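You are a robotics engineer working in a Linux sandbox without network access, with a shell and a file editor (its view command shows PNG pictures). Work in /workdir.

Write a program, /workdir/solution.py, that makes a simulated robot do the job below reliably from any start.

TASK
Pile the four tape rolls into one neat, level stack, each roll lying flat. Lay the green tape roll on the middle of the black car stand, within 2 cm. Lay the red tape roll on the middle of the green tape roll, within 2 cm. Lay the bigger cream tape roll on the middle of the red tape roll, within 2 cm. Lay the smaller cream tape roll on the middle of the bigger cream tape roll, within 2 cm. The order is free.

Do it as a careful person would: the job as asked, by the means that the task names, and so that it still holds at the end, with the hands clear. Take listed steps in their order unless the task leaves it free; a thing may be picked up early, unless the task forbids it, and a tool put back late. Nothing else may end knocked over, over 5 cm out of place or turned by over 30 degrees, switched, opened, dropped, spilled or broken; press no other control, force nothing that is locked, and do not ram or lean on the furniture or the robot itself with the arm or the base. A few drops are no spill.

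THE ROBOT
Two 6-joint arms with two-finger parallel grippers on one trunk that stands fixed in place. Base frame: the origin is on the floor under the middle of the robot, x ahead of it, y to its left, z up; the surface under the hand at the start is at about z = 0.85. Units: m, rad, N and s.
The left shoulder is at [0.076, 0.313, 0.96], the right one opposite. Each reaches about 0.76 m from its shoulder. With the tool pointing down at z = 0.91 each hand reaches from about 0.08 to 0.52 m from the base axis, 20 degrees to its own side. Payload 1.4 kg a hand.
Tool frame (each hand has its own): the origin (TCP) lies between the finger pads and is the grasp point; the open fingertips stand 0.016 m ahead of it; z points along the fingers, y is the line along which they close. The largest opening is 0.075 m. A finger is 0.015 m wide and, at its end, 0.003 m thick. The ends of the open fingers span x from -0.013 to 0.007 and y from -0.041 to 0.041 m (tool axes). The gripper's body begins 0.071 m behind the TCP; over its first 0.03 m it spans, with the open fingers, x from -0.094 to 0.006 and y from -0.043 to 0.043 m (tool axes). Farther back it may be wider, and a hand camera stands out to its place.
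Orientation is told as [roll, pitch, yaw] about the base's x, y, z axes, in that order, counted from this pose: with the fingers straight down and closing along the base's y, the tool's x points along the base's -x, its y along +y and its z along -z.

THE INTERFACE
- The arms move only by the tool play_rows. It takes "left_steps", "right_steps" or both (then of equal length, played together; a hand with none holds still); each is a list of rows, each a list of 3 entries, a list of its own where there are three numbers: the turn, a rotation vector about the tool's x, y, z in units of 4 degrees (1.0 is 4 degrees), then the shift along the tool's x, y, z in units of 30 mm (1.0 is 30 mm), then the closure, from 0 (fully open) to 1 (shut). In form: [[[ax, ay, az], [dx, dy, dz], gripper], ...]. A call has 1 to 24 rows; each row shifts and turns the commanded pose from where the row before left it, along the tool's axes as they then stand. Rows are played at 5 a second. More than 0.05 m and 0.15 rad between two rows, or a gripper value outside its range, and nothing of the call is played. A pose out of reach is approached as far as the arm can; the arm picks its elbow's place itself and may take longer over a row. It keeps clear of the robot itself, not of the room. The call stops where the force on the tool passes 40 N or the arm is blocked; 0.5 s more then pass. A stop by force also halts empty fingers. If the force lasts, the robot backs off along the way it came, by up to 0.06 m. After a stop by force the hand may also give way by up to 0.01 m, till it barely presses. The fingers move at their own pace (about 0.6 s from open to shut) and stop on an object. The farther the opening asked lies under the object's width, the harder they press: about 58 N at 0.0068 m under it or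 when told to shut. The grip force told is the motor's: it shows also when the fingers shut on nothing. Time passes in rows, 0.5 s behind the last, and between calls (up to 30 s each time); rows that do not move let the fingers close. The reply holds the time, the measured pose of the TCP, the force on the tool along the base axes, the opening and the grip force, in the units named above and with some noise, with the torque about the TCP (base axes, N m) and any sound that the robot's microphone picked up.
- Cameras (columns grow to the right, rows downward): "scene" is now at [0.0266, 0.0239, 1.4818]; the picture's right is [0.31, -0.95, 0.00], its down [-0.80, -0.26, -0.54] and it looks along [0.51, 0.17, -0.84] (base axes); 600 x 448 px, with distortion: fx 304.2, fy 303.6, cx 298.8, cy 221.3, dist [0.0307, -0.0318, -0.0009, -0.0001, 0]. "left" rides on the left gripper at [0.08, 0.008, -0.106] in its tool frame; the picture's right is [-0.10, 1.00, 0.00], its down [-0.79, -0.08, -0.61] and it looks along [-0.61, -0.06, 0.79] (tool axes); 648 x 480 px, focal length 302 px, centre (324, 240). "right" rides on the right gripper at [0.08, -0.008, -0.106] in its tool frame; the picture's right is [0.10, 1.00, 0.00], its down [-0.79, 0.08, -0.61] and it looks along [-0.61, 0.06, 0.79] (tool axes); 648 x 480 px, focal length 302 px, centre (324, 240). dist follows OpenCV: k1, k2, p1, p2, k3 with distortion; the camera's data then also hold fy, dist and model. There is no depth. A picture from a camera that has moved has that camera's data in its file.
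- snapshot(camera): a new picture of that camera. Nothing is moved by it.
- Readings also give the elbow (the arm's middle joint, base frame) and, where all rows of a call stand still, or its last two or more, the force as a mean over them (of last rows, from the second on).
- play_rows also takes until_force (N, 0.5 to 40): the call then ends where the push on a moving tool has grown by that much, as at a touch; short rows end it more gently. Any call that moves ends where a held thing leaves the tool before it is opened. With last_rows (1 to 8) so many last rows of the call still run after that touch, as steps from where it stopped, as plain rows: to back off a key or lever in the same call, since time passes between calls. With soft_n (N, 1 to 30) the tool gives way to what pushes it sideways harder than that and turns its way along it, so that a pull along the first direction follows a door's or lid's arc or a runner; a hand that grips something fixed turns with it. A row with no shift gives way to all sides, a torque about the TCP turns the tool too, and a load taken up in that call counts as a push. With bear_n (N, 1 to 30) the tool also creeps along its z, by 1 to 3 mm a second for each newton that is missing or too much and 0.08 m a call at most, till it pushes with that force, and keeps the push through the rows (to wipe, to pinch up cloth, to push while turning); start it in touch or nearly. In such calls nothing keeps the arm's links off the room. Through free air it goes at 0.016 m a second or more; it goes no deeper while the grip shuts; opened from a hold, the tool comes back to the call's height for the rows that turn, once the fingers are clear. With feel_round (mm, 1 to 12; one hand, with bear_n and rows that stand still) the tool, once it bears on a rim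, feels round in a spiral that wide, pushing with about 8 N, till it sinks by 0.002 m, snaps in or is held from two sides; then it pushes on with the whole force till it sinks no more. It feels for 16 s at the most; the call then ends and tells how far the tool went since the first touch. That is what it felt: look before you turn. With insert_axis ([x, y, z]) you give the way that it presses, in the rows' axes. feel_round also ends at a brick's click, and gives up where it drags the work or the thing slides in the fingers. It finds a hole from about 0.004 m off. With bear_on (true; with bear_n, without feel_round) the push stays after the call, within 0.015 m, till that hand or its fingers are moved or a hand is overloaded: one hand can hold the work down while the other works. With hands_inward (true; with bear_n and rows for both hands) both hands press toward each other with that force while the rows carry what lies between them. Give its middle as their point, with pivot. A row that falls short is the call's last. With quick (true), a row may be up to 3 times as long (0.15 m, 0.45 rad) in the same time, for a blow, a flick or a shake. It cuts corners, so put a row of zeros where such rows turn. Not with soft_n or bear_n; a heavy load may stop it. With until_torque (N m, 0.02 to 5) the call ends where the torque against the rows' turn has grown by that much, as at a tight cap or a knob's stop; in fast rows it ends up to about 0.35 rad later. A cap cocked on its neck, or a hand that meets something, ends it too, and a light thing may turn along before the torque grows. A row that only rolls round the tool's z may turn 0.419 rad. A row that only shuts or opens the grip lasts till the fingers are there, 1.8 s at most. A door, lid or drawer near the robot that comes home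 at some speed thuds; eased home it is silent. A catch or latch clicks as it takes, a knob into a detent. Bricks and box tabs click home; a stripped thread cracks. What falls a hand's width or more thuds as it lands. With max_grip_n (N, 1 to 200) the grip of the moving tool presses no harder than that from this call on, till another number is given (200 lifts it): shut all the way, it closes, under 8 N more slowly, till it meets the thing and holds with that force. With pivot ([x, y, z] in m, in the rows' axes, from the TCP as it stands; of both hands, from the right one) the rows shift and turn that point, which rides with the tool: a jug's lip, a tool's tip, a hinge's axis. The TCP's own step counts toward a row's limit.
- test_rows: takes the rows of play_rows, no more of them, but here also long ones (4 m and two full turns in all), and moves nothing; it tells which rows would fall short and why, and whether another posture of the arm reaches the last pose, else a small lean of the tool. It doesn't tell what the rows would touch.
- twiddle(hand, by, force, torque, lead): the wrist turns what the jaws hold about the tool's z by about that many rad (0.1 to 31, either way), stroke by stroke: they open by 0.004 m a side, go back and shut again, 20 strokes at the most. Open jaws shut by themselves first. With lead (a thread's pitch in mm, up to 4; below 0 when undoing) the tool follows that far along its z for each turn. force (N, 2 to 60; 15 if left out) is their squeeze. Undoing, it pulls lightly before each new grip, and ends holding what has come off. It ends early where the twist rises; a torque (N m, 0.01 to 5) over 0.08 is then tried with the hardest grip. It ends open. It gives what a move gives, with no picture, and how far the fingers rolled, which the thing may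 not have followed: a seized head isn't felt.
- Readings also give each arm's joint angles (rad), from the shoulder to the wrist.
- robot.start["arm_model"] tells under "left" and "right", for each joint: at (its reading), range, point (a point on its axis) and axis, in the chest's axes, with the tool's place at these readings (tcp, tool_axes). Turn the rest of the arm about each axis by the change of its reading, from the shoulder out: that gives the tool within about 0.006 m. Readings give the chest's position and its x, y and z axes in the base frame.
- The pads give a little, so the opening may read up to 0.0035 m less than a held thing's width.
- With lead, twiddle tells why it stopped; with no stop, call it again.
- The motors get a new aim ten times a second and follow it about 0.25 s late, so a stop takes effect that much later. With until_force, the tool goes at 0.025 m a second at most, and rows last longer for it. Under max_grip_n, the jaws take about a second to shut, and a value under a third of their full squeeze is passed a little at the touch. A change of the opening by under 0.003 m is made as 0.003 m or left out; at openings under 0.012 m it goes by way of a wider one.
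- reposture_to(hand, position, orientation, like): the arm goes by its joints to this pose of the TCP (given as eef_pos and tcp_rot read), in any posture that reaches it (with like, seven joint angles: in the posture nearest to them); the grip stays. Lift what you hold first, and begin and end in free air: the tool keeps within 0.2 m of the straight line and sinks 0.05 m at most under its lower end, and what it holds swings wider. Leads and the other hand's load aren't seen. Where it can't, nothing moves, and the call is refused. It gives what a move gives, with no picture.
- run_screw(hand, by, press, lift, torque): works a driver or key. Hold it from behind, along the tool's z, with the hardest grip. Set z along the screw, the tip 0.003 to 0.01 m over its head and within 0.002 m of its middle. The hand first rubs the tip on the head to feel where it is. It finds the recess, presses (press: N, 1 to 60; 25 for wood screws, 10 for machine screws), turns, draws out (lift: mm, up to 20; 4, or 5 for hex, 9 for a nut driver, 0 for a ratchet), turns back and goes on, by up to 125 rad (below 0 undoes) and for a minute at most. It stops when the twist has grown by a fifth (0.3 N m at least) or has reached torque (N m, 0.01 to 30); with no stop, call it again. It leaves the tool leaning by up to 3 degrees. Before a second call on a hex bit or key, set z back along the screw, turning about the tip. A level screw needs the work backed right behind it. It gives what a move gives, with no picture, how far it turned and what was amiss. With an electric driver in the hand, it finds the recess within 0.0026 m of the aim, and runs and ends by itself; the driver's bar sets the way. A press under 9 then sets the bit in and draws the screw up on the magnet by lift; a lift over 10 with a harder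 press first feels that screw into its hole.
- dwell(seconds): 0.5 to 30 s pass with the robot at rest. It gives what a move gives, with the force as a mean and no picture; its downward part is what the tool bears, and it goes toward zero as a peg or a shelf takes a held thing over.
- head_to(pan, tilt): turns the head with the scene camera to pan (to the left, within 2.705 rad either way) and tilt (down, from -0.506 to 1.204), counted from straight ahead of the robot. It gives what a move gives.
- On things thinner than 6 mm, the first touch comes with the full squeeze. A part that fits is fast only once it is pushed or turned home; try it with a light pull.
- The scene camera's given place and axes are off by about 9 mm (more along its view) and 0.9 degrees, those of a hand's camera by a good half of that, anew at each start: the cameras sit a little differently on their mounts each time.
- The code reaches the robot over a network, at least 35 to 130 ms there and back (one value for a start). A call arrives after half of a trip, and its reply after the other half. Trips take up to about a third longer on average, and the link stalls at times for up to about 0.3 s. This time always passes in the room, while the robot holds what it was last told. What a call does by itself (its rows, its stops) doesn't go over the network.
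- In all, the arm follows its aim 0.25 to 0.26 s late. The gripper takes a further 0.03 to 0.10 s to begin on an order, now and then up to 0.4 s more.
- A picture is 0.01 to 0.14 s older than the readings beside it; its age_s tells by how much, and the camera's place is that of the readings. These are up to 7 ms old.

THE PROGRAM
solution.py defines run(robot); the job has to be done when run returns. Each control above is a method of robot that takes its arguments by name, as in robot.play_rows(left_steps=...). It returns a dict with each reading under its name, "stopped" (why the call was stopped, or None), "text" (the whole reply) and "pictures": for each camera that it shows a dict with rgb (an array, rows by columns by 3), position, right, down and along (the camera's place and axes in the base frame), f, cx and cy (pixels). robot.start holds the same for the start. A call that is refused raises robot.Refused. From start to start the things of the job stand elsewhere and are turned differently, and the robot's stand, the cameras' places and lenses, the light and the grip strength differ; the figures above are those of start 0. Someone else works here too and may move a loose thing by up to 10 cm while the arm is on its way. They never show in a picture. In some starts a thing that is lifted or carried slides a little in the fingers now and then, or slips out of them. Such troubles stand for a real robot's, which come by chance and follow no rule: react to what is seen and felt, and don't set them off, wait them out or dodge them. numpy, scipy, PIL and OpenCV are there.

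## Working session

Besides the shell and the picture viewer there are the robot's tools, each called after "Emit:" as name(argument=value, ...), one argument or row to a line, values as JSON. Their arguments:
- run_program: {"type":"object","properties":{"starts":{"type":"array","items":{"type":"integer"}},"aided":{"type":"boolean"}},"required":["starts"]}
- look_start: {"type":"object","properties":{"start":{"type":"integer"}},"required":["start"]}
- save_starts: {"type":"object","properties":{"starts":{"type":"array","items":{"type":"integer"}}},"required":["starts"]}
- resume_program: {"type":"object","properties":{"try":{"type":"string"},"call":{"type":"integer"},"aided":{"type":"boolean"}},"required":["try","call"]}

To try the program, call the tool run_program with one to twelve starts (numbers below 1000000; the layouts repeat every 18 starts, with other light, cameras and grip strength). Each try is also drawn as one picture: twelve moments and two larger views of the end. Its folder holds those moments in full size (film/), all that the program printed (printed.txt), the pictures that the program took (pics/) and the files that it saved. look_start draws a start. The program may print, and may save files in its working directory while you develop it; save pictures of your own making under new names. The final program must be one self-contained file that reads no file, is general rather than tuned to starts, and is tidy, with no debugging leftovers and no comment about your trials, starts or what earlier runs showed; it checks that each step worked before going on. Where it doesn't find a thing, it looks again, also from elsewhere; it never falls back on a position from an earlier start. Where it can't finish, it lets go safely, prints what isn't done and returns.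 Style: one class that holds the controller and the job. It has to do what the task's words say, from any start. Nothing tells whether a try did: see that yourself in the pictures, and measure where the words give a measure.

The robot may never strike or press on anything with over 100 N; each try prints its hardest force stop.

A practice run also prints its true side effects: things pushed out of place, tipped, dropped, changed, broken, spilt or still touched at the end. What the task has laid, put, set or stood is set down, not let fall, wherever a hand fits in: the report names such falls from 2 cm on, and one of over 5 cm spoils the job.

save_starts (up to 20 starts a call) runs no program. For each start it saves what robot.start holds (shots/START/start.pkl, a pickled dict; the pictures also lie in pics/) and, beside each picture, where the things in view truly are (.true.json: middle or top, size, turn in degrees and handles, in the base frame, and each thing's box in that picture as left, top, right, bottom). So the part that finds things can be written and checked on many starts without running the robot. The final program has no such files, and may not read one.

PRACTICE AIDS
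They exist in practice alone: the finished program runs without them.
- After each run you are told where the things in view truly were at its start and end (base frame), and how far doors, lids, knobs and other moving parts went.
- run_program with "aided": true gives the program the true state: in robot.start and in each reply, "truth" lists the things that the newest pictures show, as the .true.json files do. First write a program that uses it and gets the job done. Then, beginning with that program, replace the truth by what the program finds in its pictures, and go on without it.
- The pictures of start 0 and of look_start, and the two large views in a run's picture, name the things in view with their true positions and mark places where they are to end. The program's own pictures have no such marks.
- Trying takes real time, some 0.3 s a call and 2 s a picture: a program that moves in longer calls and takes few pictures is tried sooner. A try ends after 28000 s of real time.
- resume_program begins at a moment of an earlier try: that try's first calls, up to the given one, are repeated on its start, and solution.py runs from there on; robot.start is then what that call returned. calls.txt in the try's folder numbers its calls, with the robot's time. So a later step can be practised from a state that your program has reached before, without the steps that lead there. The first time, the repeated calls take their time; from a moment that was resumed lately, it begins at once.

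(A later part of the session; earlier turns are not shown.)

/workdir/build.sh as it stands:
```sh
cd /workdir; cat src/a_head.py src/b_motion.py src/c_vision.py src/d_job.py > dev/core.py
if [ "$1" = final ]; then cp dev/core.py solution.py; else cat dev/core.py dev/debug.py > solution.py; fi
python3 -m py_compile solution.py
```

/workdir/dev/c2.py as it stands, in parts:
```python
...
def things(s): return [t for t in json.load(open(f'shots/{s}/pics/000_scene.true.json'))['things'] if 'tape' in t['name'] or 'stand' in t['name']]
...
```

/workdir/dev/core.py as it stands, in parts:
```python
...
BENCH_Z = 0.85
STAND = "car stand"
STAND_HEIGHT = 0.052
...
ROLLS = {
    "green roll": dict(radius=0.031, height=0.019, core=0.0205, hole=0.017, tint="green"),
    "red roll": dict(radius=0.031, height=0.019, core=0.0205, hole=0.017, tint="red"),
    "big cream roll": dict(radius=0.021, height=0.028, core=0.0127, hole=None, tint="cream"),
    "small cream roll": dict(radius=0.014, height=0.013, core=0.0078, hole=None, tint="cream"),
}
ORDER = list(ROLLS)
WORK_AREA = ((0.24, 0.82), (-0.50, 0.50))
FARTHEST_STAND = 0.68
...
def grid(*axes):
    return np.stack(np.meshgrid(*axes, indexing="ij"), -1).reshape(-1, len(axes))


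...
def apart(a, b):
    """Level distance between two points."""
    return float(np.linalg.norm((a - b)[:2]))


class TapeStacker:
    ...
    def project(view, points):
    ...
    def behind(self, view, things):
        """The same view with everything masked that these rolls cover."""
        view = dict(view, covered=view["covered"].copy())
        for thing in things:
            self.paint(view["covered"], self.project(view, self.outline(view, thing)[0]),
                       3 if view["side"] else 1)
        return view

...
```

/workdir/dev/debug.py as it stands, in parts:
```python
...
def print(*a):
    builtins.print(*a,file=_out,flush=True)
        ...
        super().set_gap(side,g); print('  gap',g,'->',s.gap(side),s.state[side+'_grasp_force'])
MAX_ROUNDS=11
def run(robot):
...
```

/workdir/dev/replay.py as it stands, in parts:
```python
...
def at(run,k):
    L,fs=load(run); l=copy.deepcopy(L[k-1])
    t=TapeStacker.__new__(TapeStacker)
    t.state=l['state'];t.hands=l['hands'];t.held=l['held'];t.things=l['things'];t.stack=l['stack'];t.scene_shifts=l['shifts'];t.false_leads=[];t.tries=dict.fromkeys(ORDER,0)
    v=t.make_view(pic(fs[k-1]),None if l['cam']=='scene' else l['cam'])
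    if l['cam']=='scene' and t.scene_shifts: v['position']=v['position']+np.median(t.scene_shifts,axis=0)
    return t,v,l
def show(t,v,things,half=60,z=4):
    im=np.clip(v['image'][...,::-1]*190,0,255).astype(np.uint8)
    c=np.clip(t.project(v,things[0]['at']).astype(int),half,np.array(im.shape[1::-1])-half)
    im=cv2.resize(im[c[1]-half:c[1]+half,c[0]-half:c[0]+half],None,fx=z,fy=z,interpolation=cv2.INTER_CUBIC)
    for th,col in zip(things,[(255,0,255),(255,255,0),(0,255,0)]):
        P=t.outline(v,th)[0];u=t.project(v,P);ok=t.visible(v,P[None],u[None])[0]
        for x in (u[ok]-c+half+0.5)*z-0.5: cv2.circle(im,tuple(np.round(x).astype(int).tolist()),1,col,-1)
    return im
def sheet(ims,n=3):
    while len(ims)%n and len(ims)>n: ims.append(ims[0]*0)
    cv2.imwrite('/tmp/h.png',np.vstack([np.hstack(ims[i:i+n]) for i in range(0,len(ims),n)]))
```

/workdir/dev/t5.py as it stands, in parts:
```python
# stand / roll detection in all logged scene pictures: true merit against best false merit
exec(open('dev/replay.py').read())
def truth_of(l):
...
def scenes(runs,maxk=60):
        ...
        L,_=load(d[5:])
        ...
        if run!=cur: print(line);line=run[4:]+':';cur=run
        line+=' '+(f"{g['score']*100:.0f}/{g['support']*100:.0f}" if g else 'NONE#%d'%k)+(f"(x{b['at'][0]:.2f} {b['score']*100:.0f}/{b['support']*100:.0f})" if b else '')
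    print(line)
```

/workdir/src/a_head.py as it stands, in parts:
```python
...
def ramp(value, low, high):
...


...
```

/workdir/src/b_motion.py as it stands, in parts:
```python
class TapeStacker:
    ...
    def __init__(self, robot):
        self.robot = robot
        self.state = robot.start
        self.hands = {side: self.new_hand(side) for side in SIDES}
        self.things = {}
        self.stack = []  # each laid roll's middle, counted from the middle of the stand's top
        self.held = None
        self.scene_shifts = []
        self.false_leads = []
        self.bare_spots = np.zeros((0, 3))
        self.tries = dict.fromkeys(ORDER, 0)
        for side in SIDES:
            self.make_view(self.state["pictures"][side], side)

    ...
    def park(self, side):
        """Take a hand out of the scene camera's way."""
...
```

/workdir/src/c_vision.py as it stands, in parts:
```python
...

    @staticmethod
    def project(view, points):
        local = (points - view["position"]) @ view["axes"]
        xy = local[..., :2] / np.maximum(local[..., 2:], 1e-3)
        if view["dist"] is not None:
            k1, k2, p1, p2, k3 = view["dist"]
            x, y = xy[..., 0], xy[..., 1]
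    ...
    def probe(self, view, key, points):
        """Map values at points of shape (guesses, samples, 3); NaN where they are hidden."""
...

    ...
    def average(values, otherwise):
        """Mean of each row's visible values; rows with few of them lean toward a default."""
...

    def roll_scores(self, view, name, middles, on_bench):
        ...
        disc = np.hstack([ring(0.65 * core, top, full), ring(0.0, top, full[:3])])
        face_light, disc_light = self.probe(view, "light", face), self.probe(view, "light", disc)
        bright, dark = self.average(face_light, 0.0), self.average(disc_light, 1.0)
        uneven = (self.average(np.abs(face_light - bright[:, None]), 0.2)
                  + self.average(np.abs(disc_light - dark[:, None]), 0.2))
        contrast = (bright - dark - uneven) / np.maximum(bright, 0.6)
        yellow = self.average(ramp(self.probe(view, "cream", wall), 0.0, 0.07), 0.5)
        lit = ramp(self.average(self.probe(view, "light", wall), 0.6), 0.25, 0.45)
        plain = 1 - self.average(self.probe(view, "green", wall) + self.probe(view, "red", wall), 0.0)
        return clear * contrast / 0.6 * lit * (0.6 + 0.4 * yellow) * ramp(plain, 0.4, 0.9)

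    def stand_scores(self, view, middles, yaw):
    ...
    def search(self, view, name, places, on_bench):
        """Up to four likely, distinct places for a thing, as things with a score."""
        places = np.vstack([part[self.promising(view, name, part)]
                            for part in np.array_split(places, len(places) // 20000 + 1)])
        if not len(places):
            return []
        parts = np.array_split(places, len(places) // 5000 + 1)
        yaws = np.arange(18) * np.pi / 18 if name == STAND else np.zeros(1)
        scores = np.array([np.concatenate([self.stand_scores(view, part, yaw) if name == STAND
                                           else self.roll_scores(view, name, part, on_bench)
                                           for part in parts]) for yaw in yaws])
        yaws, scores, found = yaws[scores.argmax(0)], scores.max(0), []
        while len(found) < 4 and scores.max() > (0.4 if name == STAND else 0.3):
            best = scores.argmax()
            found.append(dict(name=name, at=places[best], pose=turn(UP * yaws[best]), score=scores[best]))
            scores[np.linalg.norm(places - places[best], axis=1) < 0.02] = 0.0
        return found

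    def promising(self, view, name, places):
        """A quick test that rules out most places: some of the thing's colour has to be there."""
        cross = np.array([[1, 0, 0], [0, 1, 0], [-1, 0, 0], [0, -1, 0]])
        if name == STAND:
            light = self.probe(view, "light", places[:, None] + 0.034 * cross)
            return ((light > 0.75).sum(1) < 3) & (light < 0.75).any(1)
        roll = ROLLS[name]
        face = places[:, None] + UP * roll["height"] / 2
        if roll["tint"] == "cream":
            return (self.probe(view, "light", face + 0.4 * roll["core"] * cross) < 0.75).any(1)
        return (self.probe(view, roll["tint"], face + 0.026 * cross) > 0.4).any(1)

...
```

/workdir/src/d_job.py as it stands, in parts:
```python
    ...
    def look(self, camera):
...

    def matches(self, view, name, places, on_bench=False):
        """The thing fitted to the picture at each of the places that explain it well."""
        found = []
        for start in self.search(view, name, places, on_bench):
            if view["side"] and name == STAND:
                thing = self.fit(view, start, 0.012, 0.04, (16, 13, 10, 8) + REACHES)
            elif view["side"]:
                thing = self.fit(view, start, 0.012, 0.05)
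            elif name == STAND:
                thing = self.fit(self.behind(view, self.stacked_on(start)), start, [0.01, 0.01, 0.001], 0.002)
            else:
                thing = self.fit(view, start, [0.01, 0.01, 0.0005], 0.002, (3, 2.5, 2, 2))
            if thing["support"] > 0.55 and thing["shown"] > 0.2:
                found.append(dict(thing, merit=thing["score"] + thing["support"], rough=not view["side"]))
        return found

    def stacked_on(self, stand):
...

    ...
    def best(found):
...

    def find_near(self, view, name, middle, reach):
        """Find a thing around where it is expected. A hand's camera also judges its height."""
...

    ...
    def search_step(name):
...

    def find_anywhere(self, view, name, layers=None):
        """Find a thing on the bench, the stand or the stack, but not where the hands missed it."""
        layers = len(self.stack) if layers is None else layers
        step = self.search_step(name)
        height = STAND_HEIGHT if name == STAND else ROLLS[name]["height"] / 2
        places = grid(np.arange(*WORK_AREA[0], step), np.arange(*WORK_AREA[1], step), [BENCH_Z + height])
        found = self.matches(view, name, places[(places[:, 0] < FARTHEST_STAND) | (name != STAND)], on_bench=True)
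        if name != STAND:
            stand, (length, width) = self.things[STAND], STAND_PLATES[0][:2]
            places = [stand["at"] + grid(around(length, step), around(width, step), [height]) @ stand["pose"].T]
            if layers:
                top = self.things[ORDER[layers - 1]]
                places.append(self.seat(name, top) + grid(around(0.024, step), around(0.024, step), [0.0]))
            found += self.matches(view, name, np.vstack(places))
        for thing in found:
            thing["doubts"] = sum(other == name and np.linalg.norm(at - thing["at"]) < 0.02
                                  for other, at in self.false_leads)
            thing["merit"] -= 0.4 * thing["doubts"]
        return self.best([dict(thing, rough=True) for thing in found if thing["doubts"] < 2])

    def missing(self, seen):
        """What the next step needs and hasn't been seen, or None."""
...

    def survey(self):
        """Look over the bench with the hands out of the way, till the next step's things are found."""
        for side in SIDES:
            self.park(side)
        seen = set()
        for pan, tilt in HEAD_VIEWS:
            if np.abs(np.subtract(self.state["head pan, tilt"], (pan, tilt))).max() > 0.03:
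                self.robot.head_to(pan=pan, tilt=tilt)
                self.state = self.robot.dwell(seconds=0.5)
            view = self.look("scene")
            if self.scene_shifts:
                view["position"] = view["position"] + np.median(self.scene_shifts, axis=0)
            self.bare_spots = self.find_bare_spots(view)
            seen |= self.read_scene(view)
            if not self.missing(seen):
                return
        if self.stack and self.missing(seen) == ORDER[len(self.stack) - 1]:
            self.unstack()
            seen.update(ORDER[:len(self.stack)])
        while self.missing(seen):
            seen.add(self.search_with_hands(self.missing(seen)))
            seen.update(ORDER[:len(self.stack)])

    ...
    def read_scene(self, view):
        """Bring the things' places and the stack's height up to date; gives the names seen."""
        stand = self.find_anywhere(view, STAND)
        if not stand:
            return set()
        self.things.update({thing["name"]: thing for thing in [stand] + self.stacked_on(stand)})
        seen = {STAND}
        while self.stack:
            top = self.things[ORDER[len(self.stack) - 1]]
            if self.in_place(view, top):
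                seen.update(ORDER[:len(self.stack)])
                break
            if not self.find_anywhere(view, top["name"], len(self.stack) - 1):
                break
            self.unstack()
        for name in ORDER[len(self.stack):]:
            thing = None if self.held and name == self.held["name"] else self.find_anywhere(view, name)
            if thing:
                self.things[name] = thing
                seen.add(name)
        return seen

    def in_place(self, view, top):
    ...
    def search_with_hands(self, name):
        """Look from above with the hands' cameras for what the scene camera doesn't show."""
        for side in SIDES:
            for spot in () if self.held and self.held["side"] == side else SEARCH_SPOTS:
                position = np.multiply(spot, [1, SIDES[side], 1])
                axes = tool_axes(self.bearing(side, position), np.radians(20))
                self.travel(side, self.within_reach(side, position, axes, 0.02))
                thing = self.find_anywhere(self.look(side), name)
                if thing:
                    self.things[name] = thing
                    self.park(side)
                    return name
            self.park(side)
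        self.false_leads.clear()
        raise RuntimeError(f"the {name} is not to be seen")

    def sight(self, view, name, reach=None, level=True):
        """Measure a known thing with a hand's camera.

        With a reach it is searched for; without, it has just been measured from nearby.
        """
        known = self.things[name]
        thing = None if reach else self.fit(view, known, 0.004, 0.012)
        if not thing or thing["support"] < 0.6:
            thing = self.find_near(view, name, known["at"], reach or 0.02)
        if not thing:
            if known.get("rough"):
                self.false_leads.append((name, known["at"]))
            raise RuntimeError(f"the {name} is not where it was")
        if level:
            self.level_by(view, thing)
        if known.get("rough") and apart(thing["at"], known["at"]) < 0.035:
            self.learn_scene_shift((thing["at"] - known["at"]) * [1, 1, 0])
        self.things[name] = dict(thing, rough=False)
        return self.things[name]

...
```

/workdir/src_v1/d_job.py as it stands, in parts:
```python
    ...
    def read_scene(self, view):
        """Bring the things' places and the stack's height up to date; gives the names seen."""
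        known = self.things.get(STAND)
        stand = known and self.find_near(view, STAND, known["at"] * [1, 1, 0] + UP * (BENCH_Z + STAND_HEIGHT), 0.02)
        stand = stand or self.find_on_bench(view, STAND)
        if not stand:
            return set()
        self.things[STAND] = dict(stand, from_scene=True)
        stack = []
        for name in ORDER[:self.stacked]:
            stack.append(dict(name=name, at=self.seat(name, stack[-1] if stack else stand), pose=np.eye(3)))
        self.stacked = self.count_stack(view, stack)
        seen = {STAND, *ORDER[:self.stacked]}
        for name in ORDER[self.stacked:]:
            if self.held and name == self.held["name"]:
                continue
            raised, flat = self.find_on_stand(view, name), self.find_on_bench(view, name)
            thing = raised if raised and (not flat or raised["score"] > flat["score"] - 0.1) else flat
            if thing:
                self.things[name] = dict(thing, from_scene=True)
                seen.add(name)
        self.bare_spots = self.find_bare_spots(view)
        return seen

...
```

```bash
cd /workdir; cut -c1-260 runs/012_start14/out.txt | head -5; cut -c1-220 runs/012_start15/out.txt; python3 - <<'EOF'
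import cv2,numpy as np
a=[cv2.resize(cv2.imread(f'/workdir/runs/012_start14/v{k:03d}.jpg'),(486,360)) for k in (1,2)]+[cv2.resize(cv2.imread(f'/workdir/runs/012_start15/v{k:03d}.jpg'),(486,360)) for k in (3,6,7,11)]
cv2.imwrite('/tmp/h.png',np.vstack([np.hstack(a[:3]),np.hstack(a[3:])]))
EOF
```

```text
 #1 call 6 t=8 scene [('i', 0.476, 0.16, 0.859), ('c', 0.479, -0.048, 0.876), ('i', 0.59, 0.207, 0.859), ('m', 0.669, 0.219, 0.864), ('l', 0.709, -0.086, 0.856)]
    scene 0 car s [ 0.474 -0.046  0.902] 0.98/0.78 | green [0.47 0.17 0.86] 0.93/0.96 | red r [0.587 0.219 0.86 ] 0.72/0.93 | big c [0.668 0.232 0.864] 0.72/0.87 | small [0.686 0.239 0.856] 0.45/0.73
  plan small cream roll left tilt 43 swing 25
 #2 call 8 t=16 left tcp [0.6522 0.2326 0.9489] F [-8.1, 1.4, -1.8] gap 0.075
Traceback (most recent call last):
[[0.693, -0.134, 0.856]]
    nudge 1 err [2.8 0.4 1.9] spare 64 F [6.0, 0.4, -0.9]
 #8 call 26 t=40 right tcp [ 0.6902 -0.1382  0.8596] F [6.0, 0.4, -0.9] gap 0.0
[[0.688, -0.135, 0.857]]
    nudge 1 err [2.4 1.3 2.7] spare 74 F [5.7, 1.9, -0.9]
 #9 call 28 t=41 right tcp [ 0.6799 -0.1398  0.8602] F [5.7, 1.9, -0.9] gap 0.0
[[0.68, -0.136, 0.857]]
    nudge 1 err [1.9 0.4 3.1] spare 84 F [4.6, 1.3, -1.5]
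 #10 call 30 t=43 right tcp [ 0.6698 -0.1431  0.8606] F [4.6, 1.3, -1.5] gap 0.0
[[0.672, -0.139, 0.857]]
    nudge 1 err [2.9 0.8 3.7] spare 94 F [5.5, 0.9, -0.4]
 #11 call 32 t=44 right tcp [ 0.6614 -0.1453  0.861 ] F [5.5, 0.9, -0.4] gap 0.0
[[0.664, -0.141, 0.856]]
 #12 call 34 t=46 right tcp [ 0.6591 -0.1465  0.899 ] F [-0.1, 0.0, -2.4] gap 0.0
 #13 call 37 t=52 scene [('i', 0.363, 0.072, 0.859), ('c', 0.412, -0.06, 0.876), ('i', 0.546, 0.194, 0.859), ('m', 0.658, 0.044, 0.864), ('l', 0.663, -0.142, 0.856)]
    scene 0 car s [ 0.422 -0.062  0.901] 1.00/1.00 | green [0.372 0.068 0.859] 0.77/0.97 | red r [0.552 0.189 0.859] 0.61/0.98 | big c [0.664 0.042 0.864] 0.69/0.84 | small [ 0.672 -0.142  0.856] 0.43/0.86
```

View /tmp/h.png

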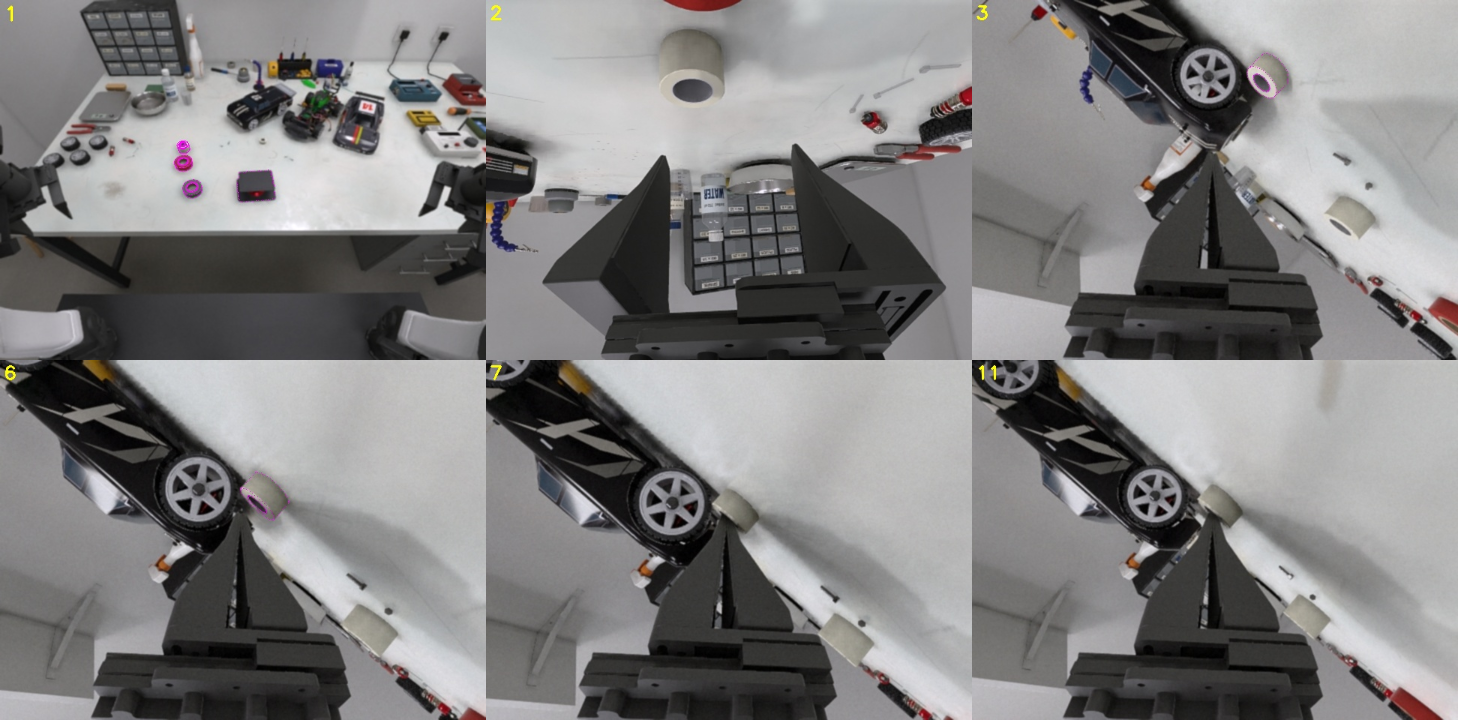

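```bash
cd /workdir && python3 - <<'EOF'
def sub(s,a,b,new):
    i=s.index(a); j=s.index(b,i); return s[:i]+new+s[j:]
def rep(s,a,b):
    assert a in s,a
    return s.replace(a,b)
p='src/d_job.py'; s=open(p).read()
s=sub(s,"    def find_anywhere(self","        if name != STAND:\n            stand, (length",'''    def find_anywhere(self, view, name, layers=0, others=()):
        """Find a thing on the bench, the stand or a layer of the stack, but not where the hands missed it."""
        step = self.search_step(name)
        height = STAND_HEIGHT if name == STAND else ROLLS[name]["height"] / 2
        places = grid(np.arange(*WORK_AREA[0], step), np.arange(*WORK_AREA[1], step), [BENCH_Z + height])
        places = places[(places[:, 0] < FARTHEST_STAND) | (name != STAND)]
        found = self.matches(self.behind(view, [self.things[other] for other in others]), name, places, True)
''')
s=rep(s,'''            if not self.find_anywhere(view, top["name"], len(self.stack) - 1):
                break
''','''            if not self.find_anywhere(view, top["name"], len(self.stack) - 1, [STAND] + ORDER[:len(self.stack)]):
                break
''')
s=rep(s,'''            thing = None if self.held and name == self.held["name"] else self.find_anywhere(view, name)
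            if thing:
''','''            if self.held and name == self.held["name"]:
                continue
            thing = self.find_anywhere(view, name, len(self.stack), seen.union(ORDER[:len(self.stack)]))
            if thing:
''')
s=rep(s,"thing = self.find_anywhere(self.look(side), name)","thing = self.find_anywhere(self.look(side), name, len(self.stack))")
open(p,'w').write(s)
EOF
sh build.sh; cat > dev/t6.py <<'EOF'
__name__='x'
exec(open('dev/t5.py').read().replace("exec(open('dev/replay.py').read())","exec(open('dev/replay.py').read().replace(\"open('dev/core.py').read()\",\"open('dev/core.py').read().replace('else 0.3):','else 0.1):').replace('len(found) < 4','len(found) < 10')\"))"))
cur=None;line='';ims=[];name=ORDER[int(sys.argv[1])]
for run,k,tr in scenes(['005','006','011'],46):
    if tr[name][2]>0.87: continue
    t,v,l=at(run,k)
    st=t.find_anywhere(v,STAND);t.things[STAND]=st;oth=[st]+t.stacked_on(st)
    for n in ORDER[len(t.stack):ORDER.index(name)]:
        x=t.find_near(v,n,tr[n],0.025)
        if x: oth.append(x)
    v2=t.behind(v,oth)
    places=grid(np.arange(*WORK_AREA[0],0.002),np.arange(*WORK_AREA[1],0.002),[BENCH_Z+ROLLS[name]['height']/2])
    f=t.matches(v2,name,places,True)
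    g=t.best([x for x in f if apart(x['at'],tr[name])<0.03]);b=t.best([x for x in f if apart(x['at'],tr[name])>=0.03])
    if run!=cur:
        print(line);line=run[4:]+':';cur=run
        ims.append(np.hstack([show(t,v,[dict(x or dict(name=name,at=tr[name],pose=np.eye(3)),pose=np.eye(3)*1e-3)],16,5) for x in (g,b)]))
    line+=' '+(f"{g['score']*100:.0f}/{g['support']*100:.0f}" if g else 'NONE#%d'%k)+(f"({b['at'][0]:.2f},{b['at'][1]:.2f} {b['score']*100:.0f}/{b['support']*100:.0f})" if b else '')
print(line);sheet(ims,4)
EOF
time python3 dev/t6.py 3
```

```text
Traceback (most recent call last):
  File "/workdir/dev/t6.py", line 17, in <module>
    ims.append(np.hstack([show(t,v,[dict(x or dict(name=name,at=tr[name],pose=np.eye(3)),pose=np.eye(3)*1e-3)],16,5) for x in (g,b)]))
                          ~~~~^^^^^^^^^^^^^^^^^^^^^^^^^^^^^^^^^^^^^^^^^^^^^^^^^^^^^^^^^^^^^^^^^^^^^^^^^^^^^^^^^^^^^^
  File "<string>", line 26, in show
  File "<string>", line 591, in visible
  File "<string>", line 517, in sample
cv2.error: OpenCV(4.12.0) /io/opencv/modules/imgproc/src/imgwarp.cpp:1703: error: (-215:Assertion failed) !_map1.empty() in function 'remap'


real	0m1.693s
user	0m1.711s
sys	0m0.107s
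```

View /tmp/h.png

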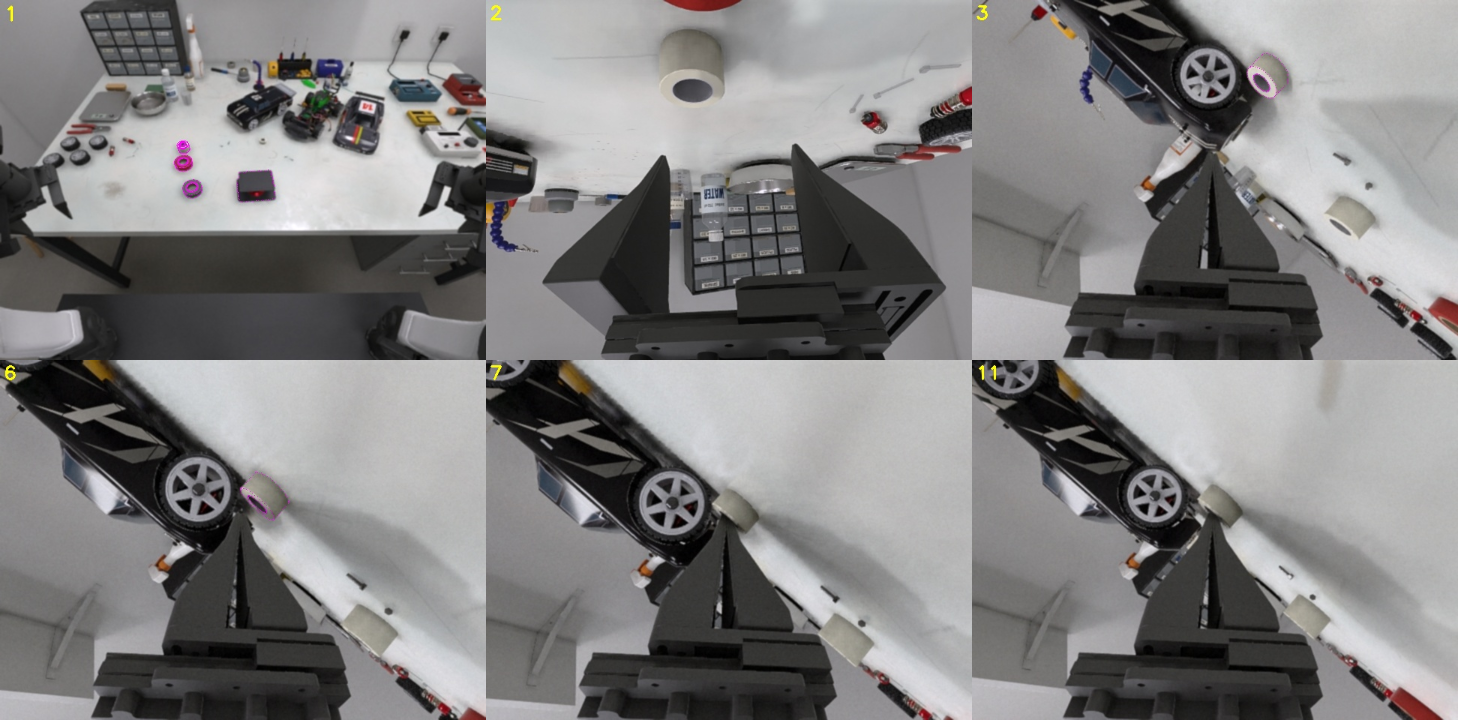

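```bash
cd /workdir && python3 - <<'EOF'
s=open('dev/t6.py').read()
s=s.replace("show(t,v,[dict(x or dict(name=name,at=tr[name],pose=np.eye(3)),pose=np.eye(3)*1e-3)],16,5)","crop(t,v,x)")
s=s.replace("cur=None;","""def crop(t,v,x,h=16):
    if not x: return np.zeros((10*h,10*h,3),np.uint8)
    im=np.clip(v['image'][...,::-1]*190,0,255).astype(np.uint8);c=np.clip(t.project(v,x['at']).astype(int),h,np.array(im.shape[1::-1])-h)
    return cv2.resize(im[c[1]-h:c[1]+h,c[0]-h:c[0]+h],None,fx=5,fy=5,interpolation=cv2.INTER_CUBIC)
cur=None;""")
open('dev/t6.py','w').write(s)
EOF
rm /tmp/h.png; time python3 dev/t6.py 3
```

```text
start0: 56/82(0.78,-0.04 14/72) 53/82(0.80,-0.05 14/72) 58/83(0.72,0.46 35/58) 55/84(0.72,0.46 33/57)
start1: 62/84(0.62,0.44 25/60) 65/85(0.76,0.48 12/63) 67/86(0.65,0.40 31/57)
start2: 53/87(0.70,0.39 26/57) 51/85(0.71,0.40 24/60) 52/88(0.71,0.40 25/57) 53/87(0.71,0.40 23/57) 47/87(0.70,0.38 23/60)
start3: 46/83(0.60,0.49 27/57) 46/84 42/86(0.67,0.45 26/58) 46/83
start4: 40/79(0.72,0.41 35/58) 38/75(0.71,0.41 33/57) 40/78(0.71,0.41 19/57) 41/77(0.71,0.41 32/63)
start5: 48/87(0.72,0.34 24/59) 51/87(0.71,0.35 22/63) 53/86(0.71,0.34 23/63) 52/87(0.81,-0.15 11/72)
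start6: 38/90(0.65,0.37 35/57) 41/87 39/86 39/87 39/87
start7: 71/87(0.72,0.45 33/67) 70/87(0.71,0.45 29/63) 66/87(0.71,0.45 27/65) 64/87(0.71,0.45 30/66)
start8: 37/75(0.66,0.44 25/57) 34/75(0.66,0.45 23/58) 34/75 35/75(0.66,0.45 23/56)
start9: 50/84(0.67,0.40 37/63) 46/84(0.67,0.40 36/63) 46/85(0.67,0.40 37/63) 49/84
start10: 35/76(0.70,0.34 26/61) 38/75(0.71,0.36 24/60) 37/75(0.71,0.36 24/60) 35/76(0.71,0.35 29/63) 35/76(0.71,0.35 21/55)
start11: 55/86(0.71,0.36 30/57) 57/84(0.72,0.36 27/60) 54/84(0.73,0.36 28/60) 57/81(0.73,0.36 28/60)
start12: 63/84(0.65,0.41 19/66) 69/87(0.63,0.49 15/58) 71/89(0.66,0.43 20/60) 72/87(0.62,0.49 16/57) 64/89(0.65,0.43 17/61)
start13: 55/82(0.63,0.38 35/63) 54/84(0.64,0.38 32/60) 54/82(0.64,0.38 34/65) 56/79(0.64,0.38 35/60)
start14: 32/75(0.71,0.48 23/62) 31/73(0.71,0.46 22/65) 33/74(0.71,0.46 20/59)
start15: 31/96(0.65,0.35 30/67) 34/97(0.65,0.34 26/66) 34/97(0.65,0.34 27/59) 33/96(0.65,0.34 30/63)
start16: 44/81(0.62,0.43 26/57) 46/84(0.62,0.43 26/63) 47/81(0.62,0.43 27/58) 47/82(0.62,0.43 26/60)
start17: 33/78(0.78,0.46 30/62) 33/73(0.77,0.45 28/60) 32/80(0.77,0.45 28/60) 32/78(0.77,0.45 29/64) 32/78(0.77,0.45 27/63)
real	1m7.245s
user	1m7.034s
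sys	0m0.300s
```

View /tmp/h.png

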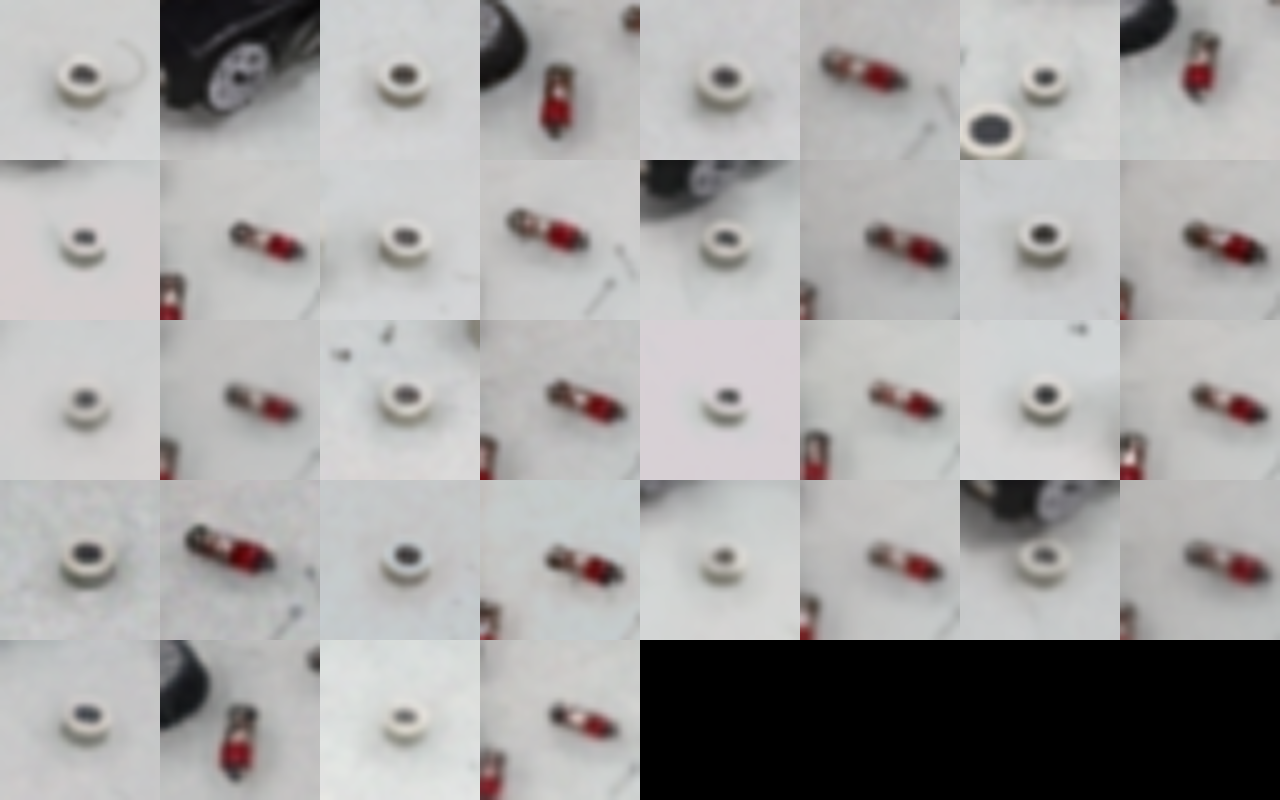

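```bash
cd /workdir && python3 - <<'EOF'
def rep(s,a,b):
    assert a in s,a
    return s.replace(a,b)
p='src/c_vision.py'; s=open(p).read()
s=rep(s,'''        plain = 1 - self.average(self.probe(view, "green", wall) + self.probe(view, "red", wall), 0.0)
        return clear * contrast / 0.6 * lit * (0.6 + 0.4 * yellow) * ramp(plain, 0.4, 0.9)
''','''        body = np.hstack([face, disc, wall])
        tinted = self.average(self.probe(view, "green", body) + self.probe(view, "red", body), 0.0)
        plain = 1 - ramp(tinted, 0.0, 0.05 if on_bench else 0.25)
        return clear * contrast / 0.6 * lit * (0.6 + 0.4 * yellow) * plain
''')
s=rep(s,"scores.max() > (0.4 if name == STAND else 0.3)","scores.max() > (0.4 if name == STAND else self.least_score(view, name))")
s=rep(s,"    def promising(self",'''    @staticmethod
    def least_score(view, name):
        """The small roll's core is only a few blurred pixels in the scene camera."""
        return 0.18 if name == ORDER[-1] and not view["side"] else 0.3

    def promising(self''')
s=rep(s,'''face + 0.4 * roll["core"] * cross) < 0.75).any(1)''','''face + 0.4 * roll["core"] * cross) < 0.82).any(1)''')
open(p,'w').write(s)
s=open('dev/t6.py').read()
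s=s.replace("replace('else 0.3):','else 0.1):')","replace('return 0.18 if','return 0.1 if')")
open('dev/t6.py','w').write(s)
EOF
sh build.sh; time python3 dev/t6.py 3;  python3 dev/t6.py 2
```

```text
start0: 56/82(0.78,-0.04 14/72) 53/82(0.80,-0.05 14/72) 58/83(0.80,-0.05 13/72) 55/84(0.80,-0.05 14/68)
start1: 62/84(0.79,0.48 11/63) 65/85(0.76,0.48 12/63) 67/86(0.77,0.48 11/63)
start2: 53/87(0.71,0.41 13/57) 51/85(0.71,0.40 11/60) 52/88 53/87(0.71,0.40 12/57) 47/87
start3: 46/83(0.68,0.46 12/56) 46/84 42/86 46/83
start4: 40/79(0.72,0.41 28/58) 38/75(0.71,0.41 28/57) 40/78(0.81,-0.11 12/63) 41/77(0.71,0.41 27/63)
start5: 48/87(0.82,-0.15 10/72) 51/87(0.81,-0.14 10/73) 53/86(0.81,-0.15 11/73) 52/87(0.81,-0.15 11/72)
start6: 38/90 41/87 39/86 39/87 39/87
start7: 71/87(0.72,0.45 19/64) 70/87(0.71,0.45 17/60) 66/87(0.71,0.45 15/63) 64/87(0.71,0.45 17/66)
start8: 37/75(0.66,0.44 20/57) 34/75(0.66,0.45 20/58) 34/75(0.66,0.45 19/59) 35/75
start9: 50/84(0.67,0.41 16/61) 46/84(0.67,0.40 20/60) 46/85(0.67,0.40 16/57) 49/84(0.67,0.40 13/63)
start10: 35/76(0.71,0.34 23/57) 38/75(0.71,0.36 23/60) 37/75(0.71,0.36 23/60) 35/76(0.71,0.35 28/63) 35/76(0.71,0.35 20/55)
start11: 55/86(0.71,0.36 23/56) 57/84(0.72,0.36 22/60) 54/84 57/81(0.73,0.36 21/57)
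start12: 63/84 69/87(0.67,0.46 13/57) 71/89(0.67,0.46 14/59) 72/87 64/89(0.67,0.46 12/60)
start13: 55/82(0.77,0.48 18/57) 54/84(0.78,0.48 22/58) 54/82(0.78,0.48 22/58) 56/79(0.78,0.48 21/57)
start14: 32/75(0.71,0.48 18/62) 31/73(0.71,0.46 19/64) 33/74(0.71,0.46 17/61)
start15: 31/96(0.65,0.35 22/67) 34/97(0.65,0.34 22/62) 34/97(0.65,0.34 22/59) 33/96(0.65,0.34 24/62)
start16: 44/81(0.66,0.40 13/57) 46/84(0.66,0.40 11/62) 47/81(0.66,0.40 13/61) 47/82(0.66,0.40 11/62)
start17: 33/78(0.78,0.46 23/62) 33/73(0.77,0.45 22/60) 32/80(0.77,0.45 21/60) 32/78(0.77,0.45 21/63) 32/78(0.77,0.45 20/60)

start0: 86/100 87/100 86/100
start1: 87/93 89/93 92/93
start2: 82/93 82/93 81/94 84/95
start3: 86/95 88/95 87/95 89/94
start4: 75/80 71/78 71/78
start5: 85/91 85/92 82/92
start6: 86/93 86/90 87/93 87/94
start7: 93/87 90/90 90/87 92/88
start8: 65/81 65/81 65/81
start9: 77/99 81/99 78/99
start10: 81/81 81/81 81/81 79/81
start11: 93/94 92/94 89/93
start12: 97/97 100/99 99/95 99/96
start13: 82/81 80/83 79/82 79/80
start14: 70/84 73/83 74/84
start15: 69/85 70/82 70/84
start16: 82/99 81/96 83/99
start17: 64/90 63/89 64/89 63/88
real	1m18.401s
user	1m14.763s
sys	0m5.225s
```

```bash
cd /workdir && python3 - <<'EOF'
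def rep(s,a,b):
    assert a in s,a
    return s.replace(a,b)
p='src/d_job.py'; s=open(p).read()
s=rep(s,'''            if thing["support"] > 0.55 and thing["shown"] > 0.2:
                found.append(dict(thing, merit=thing["score"] + thing["support"], rough=not view["side"]))
''','''            merit = thing["score"] + thing["support"]
            if thing["support"] > 0.55 and thing["shown"] > 0.2 and merit > 0.93:
                found.append(dict(thing, merit=merit, rough=not view["side"]))
''')
s=rep(s,'''            seen |= self.read_scene(view)
            if not self.missing(seen):
                return
''','''            seen |= self.read_scene(view)
            self.lost -= seen
            if not self.missing(seen):
                return
        # What is hidden from the head is sought by a hand, first where it was last seen.
        seen |= set(self.things) - self.lost
''')
s=rep(s,'''            if known.get("rough"):
                self.false_leads''','''            self.lost.add(name)
            if known.get("rough"):
                self.false_leads''')
s=rep(s,'''                    self.things[name] = thing
                    self.park(side)
''','''                    self.things[name] = thing
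                    self.lost.discard(name)
                    self.park(side)
''')
open(p,'w').write(s)
p='src/a_head.py'; s=open(p).read()
s=rep(s,"        self.false_leads = []\n","        self.lost = set()  # things that a hand didn't find where they were last seen\n        self.false_leads = []\n")
open(p,'w').write(s)
s=open('dev/replay.py').read()
s=rep(s,"t.false_leads=[];","t.false_leads=[];t.lost=set();")
open('dev/replay.py','w').write(s)
s=open('dev/debug.py').read()
s=rep(s,"MAX_ROUNDS=11","MAX_ROUNDS=9")
open('dev/debug.py','w').write(s)
EOF
sh build.sh
```

```text
Traceback (most recent call last):
  File "<stdin>", line 33, in <module>
  File "<stdin>", line 2, in rep
AssertionError:         self.false_leads = []
```

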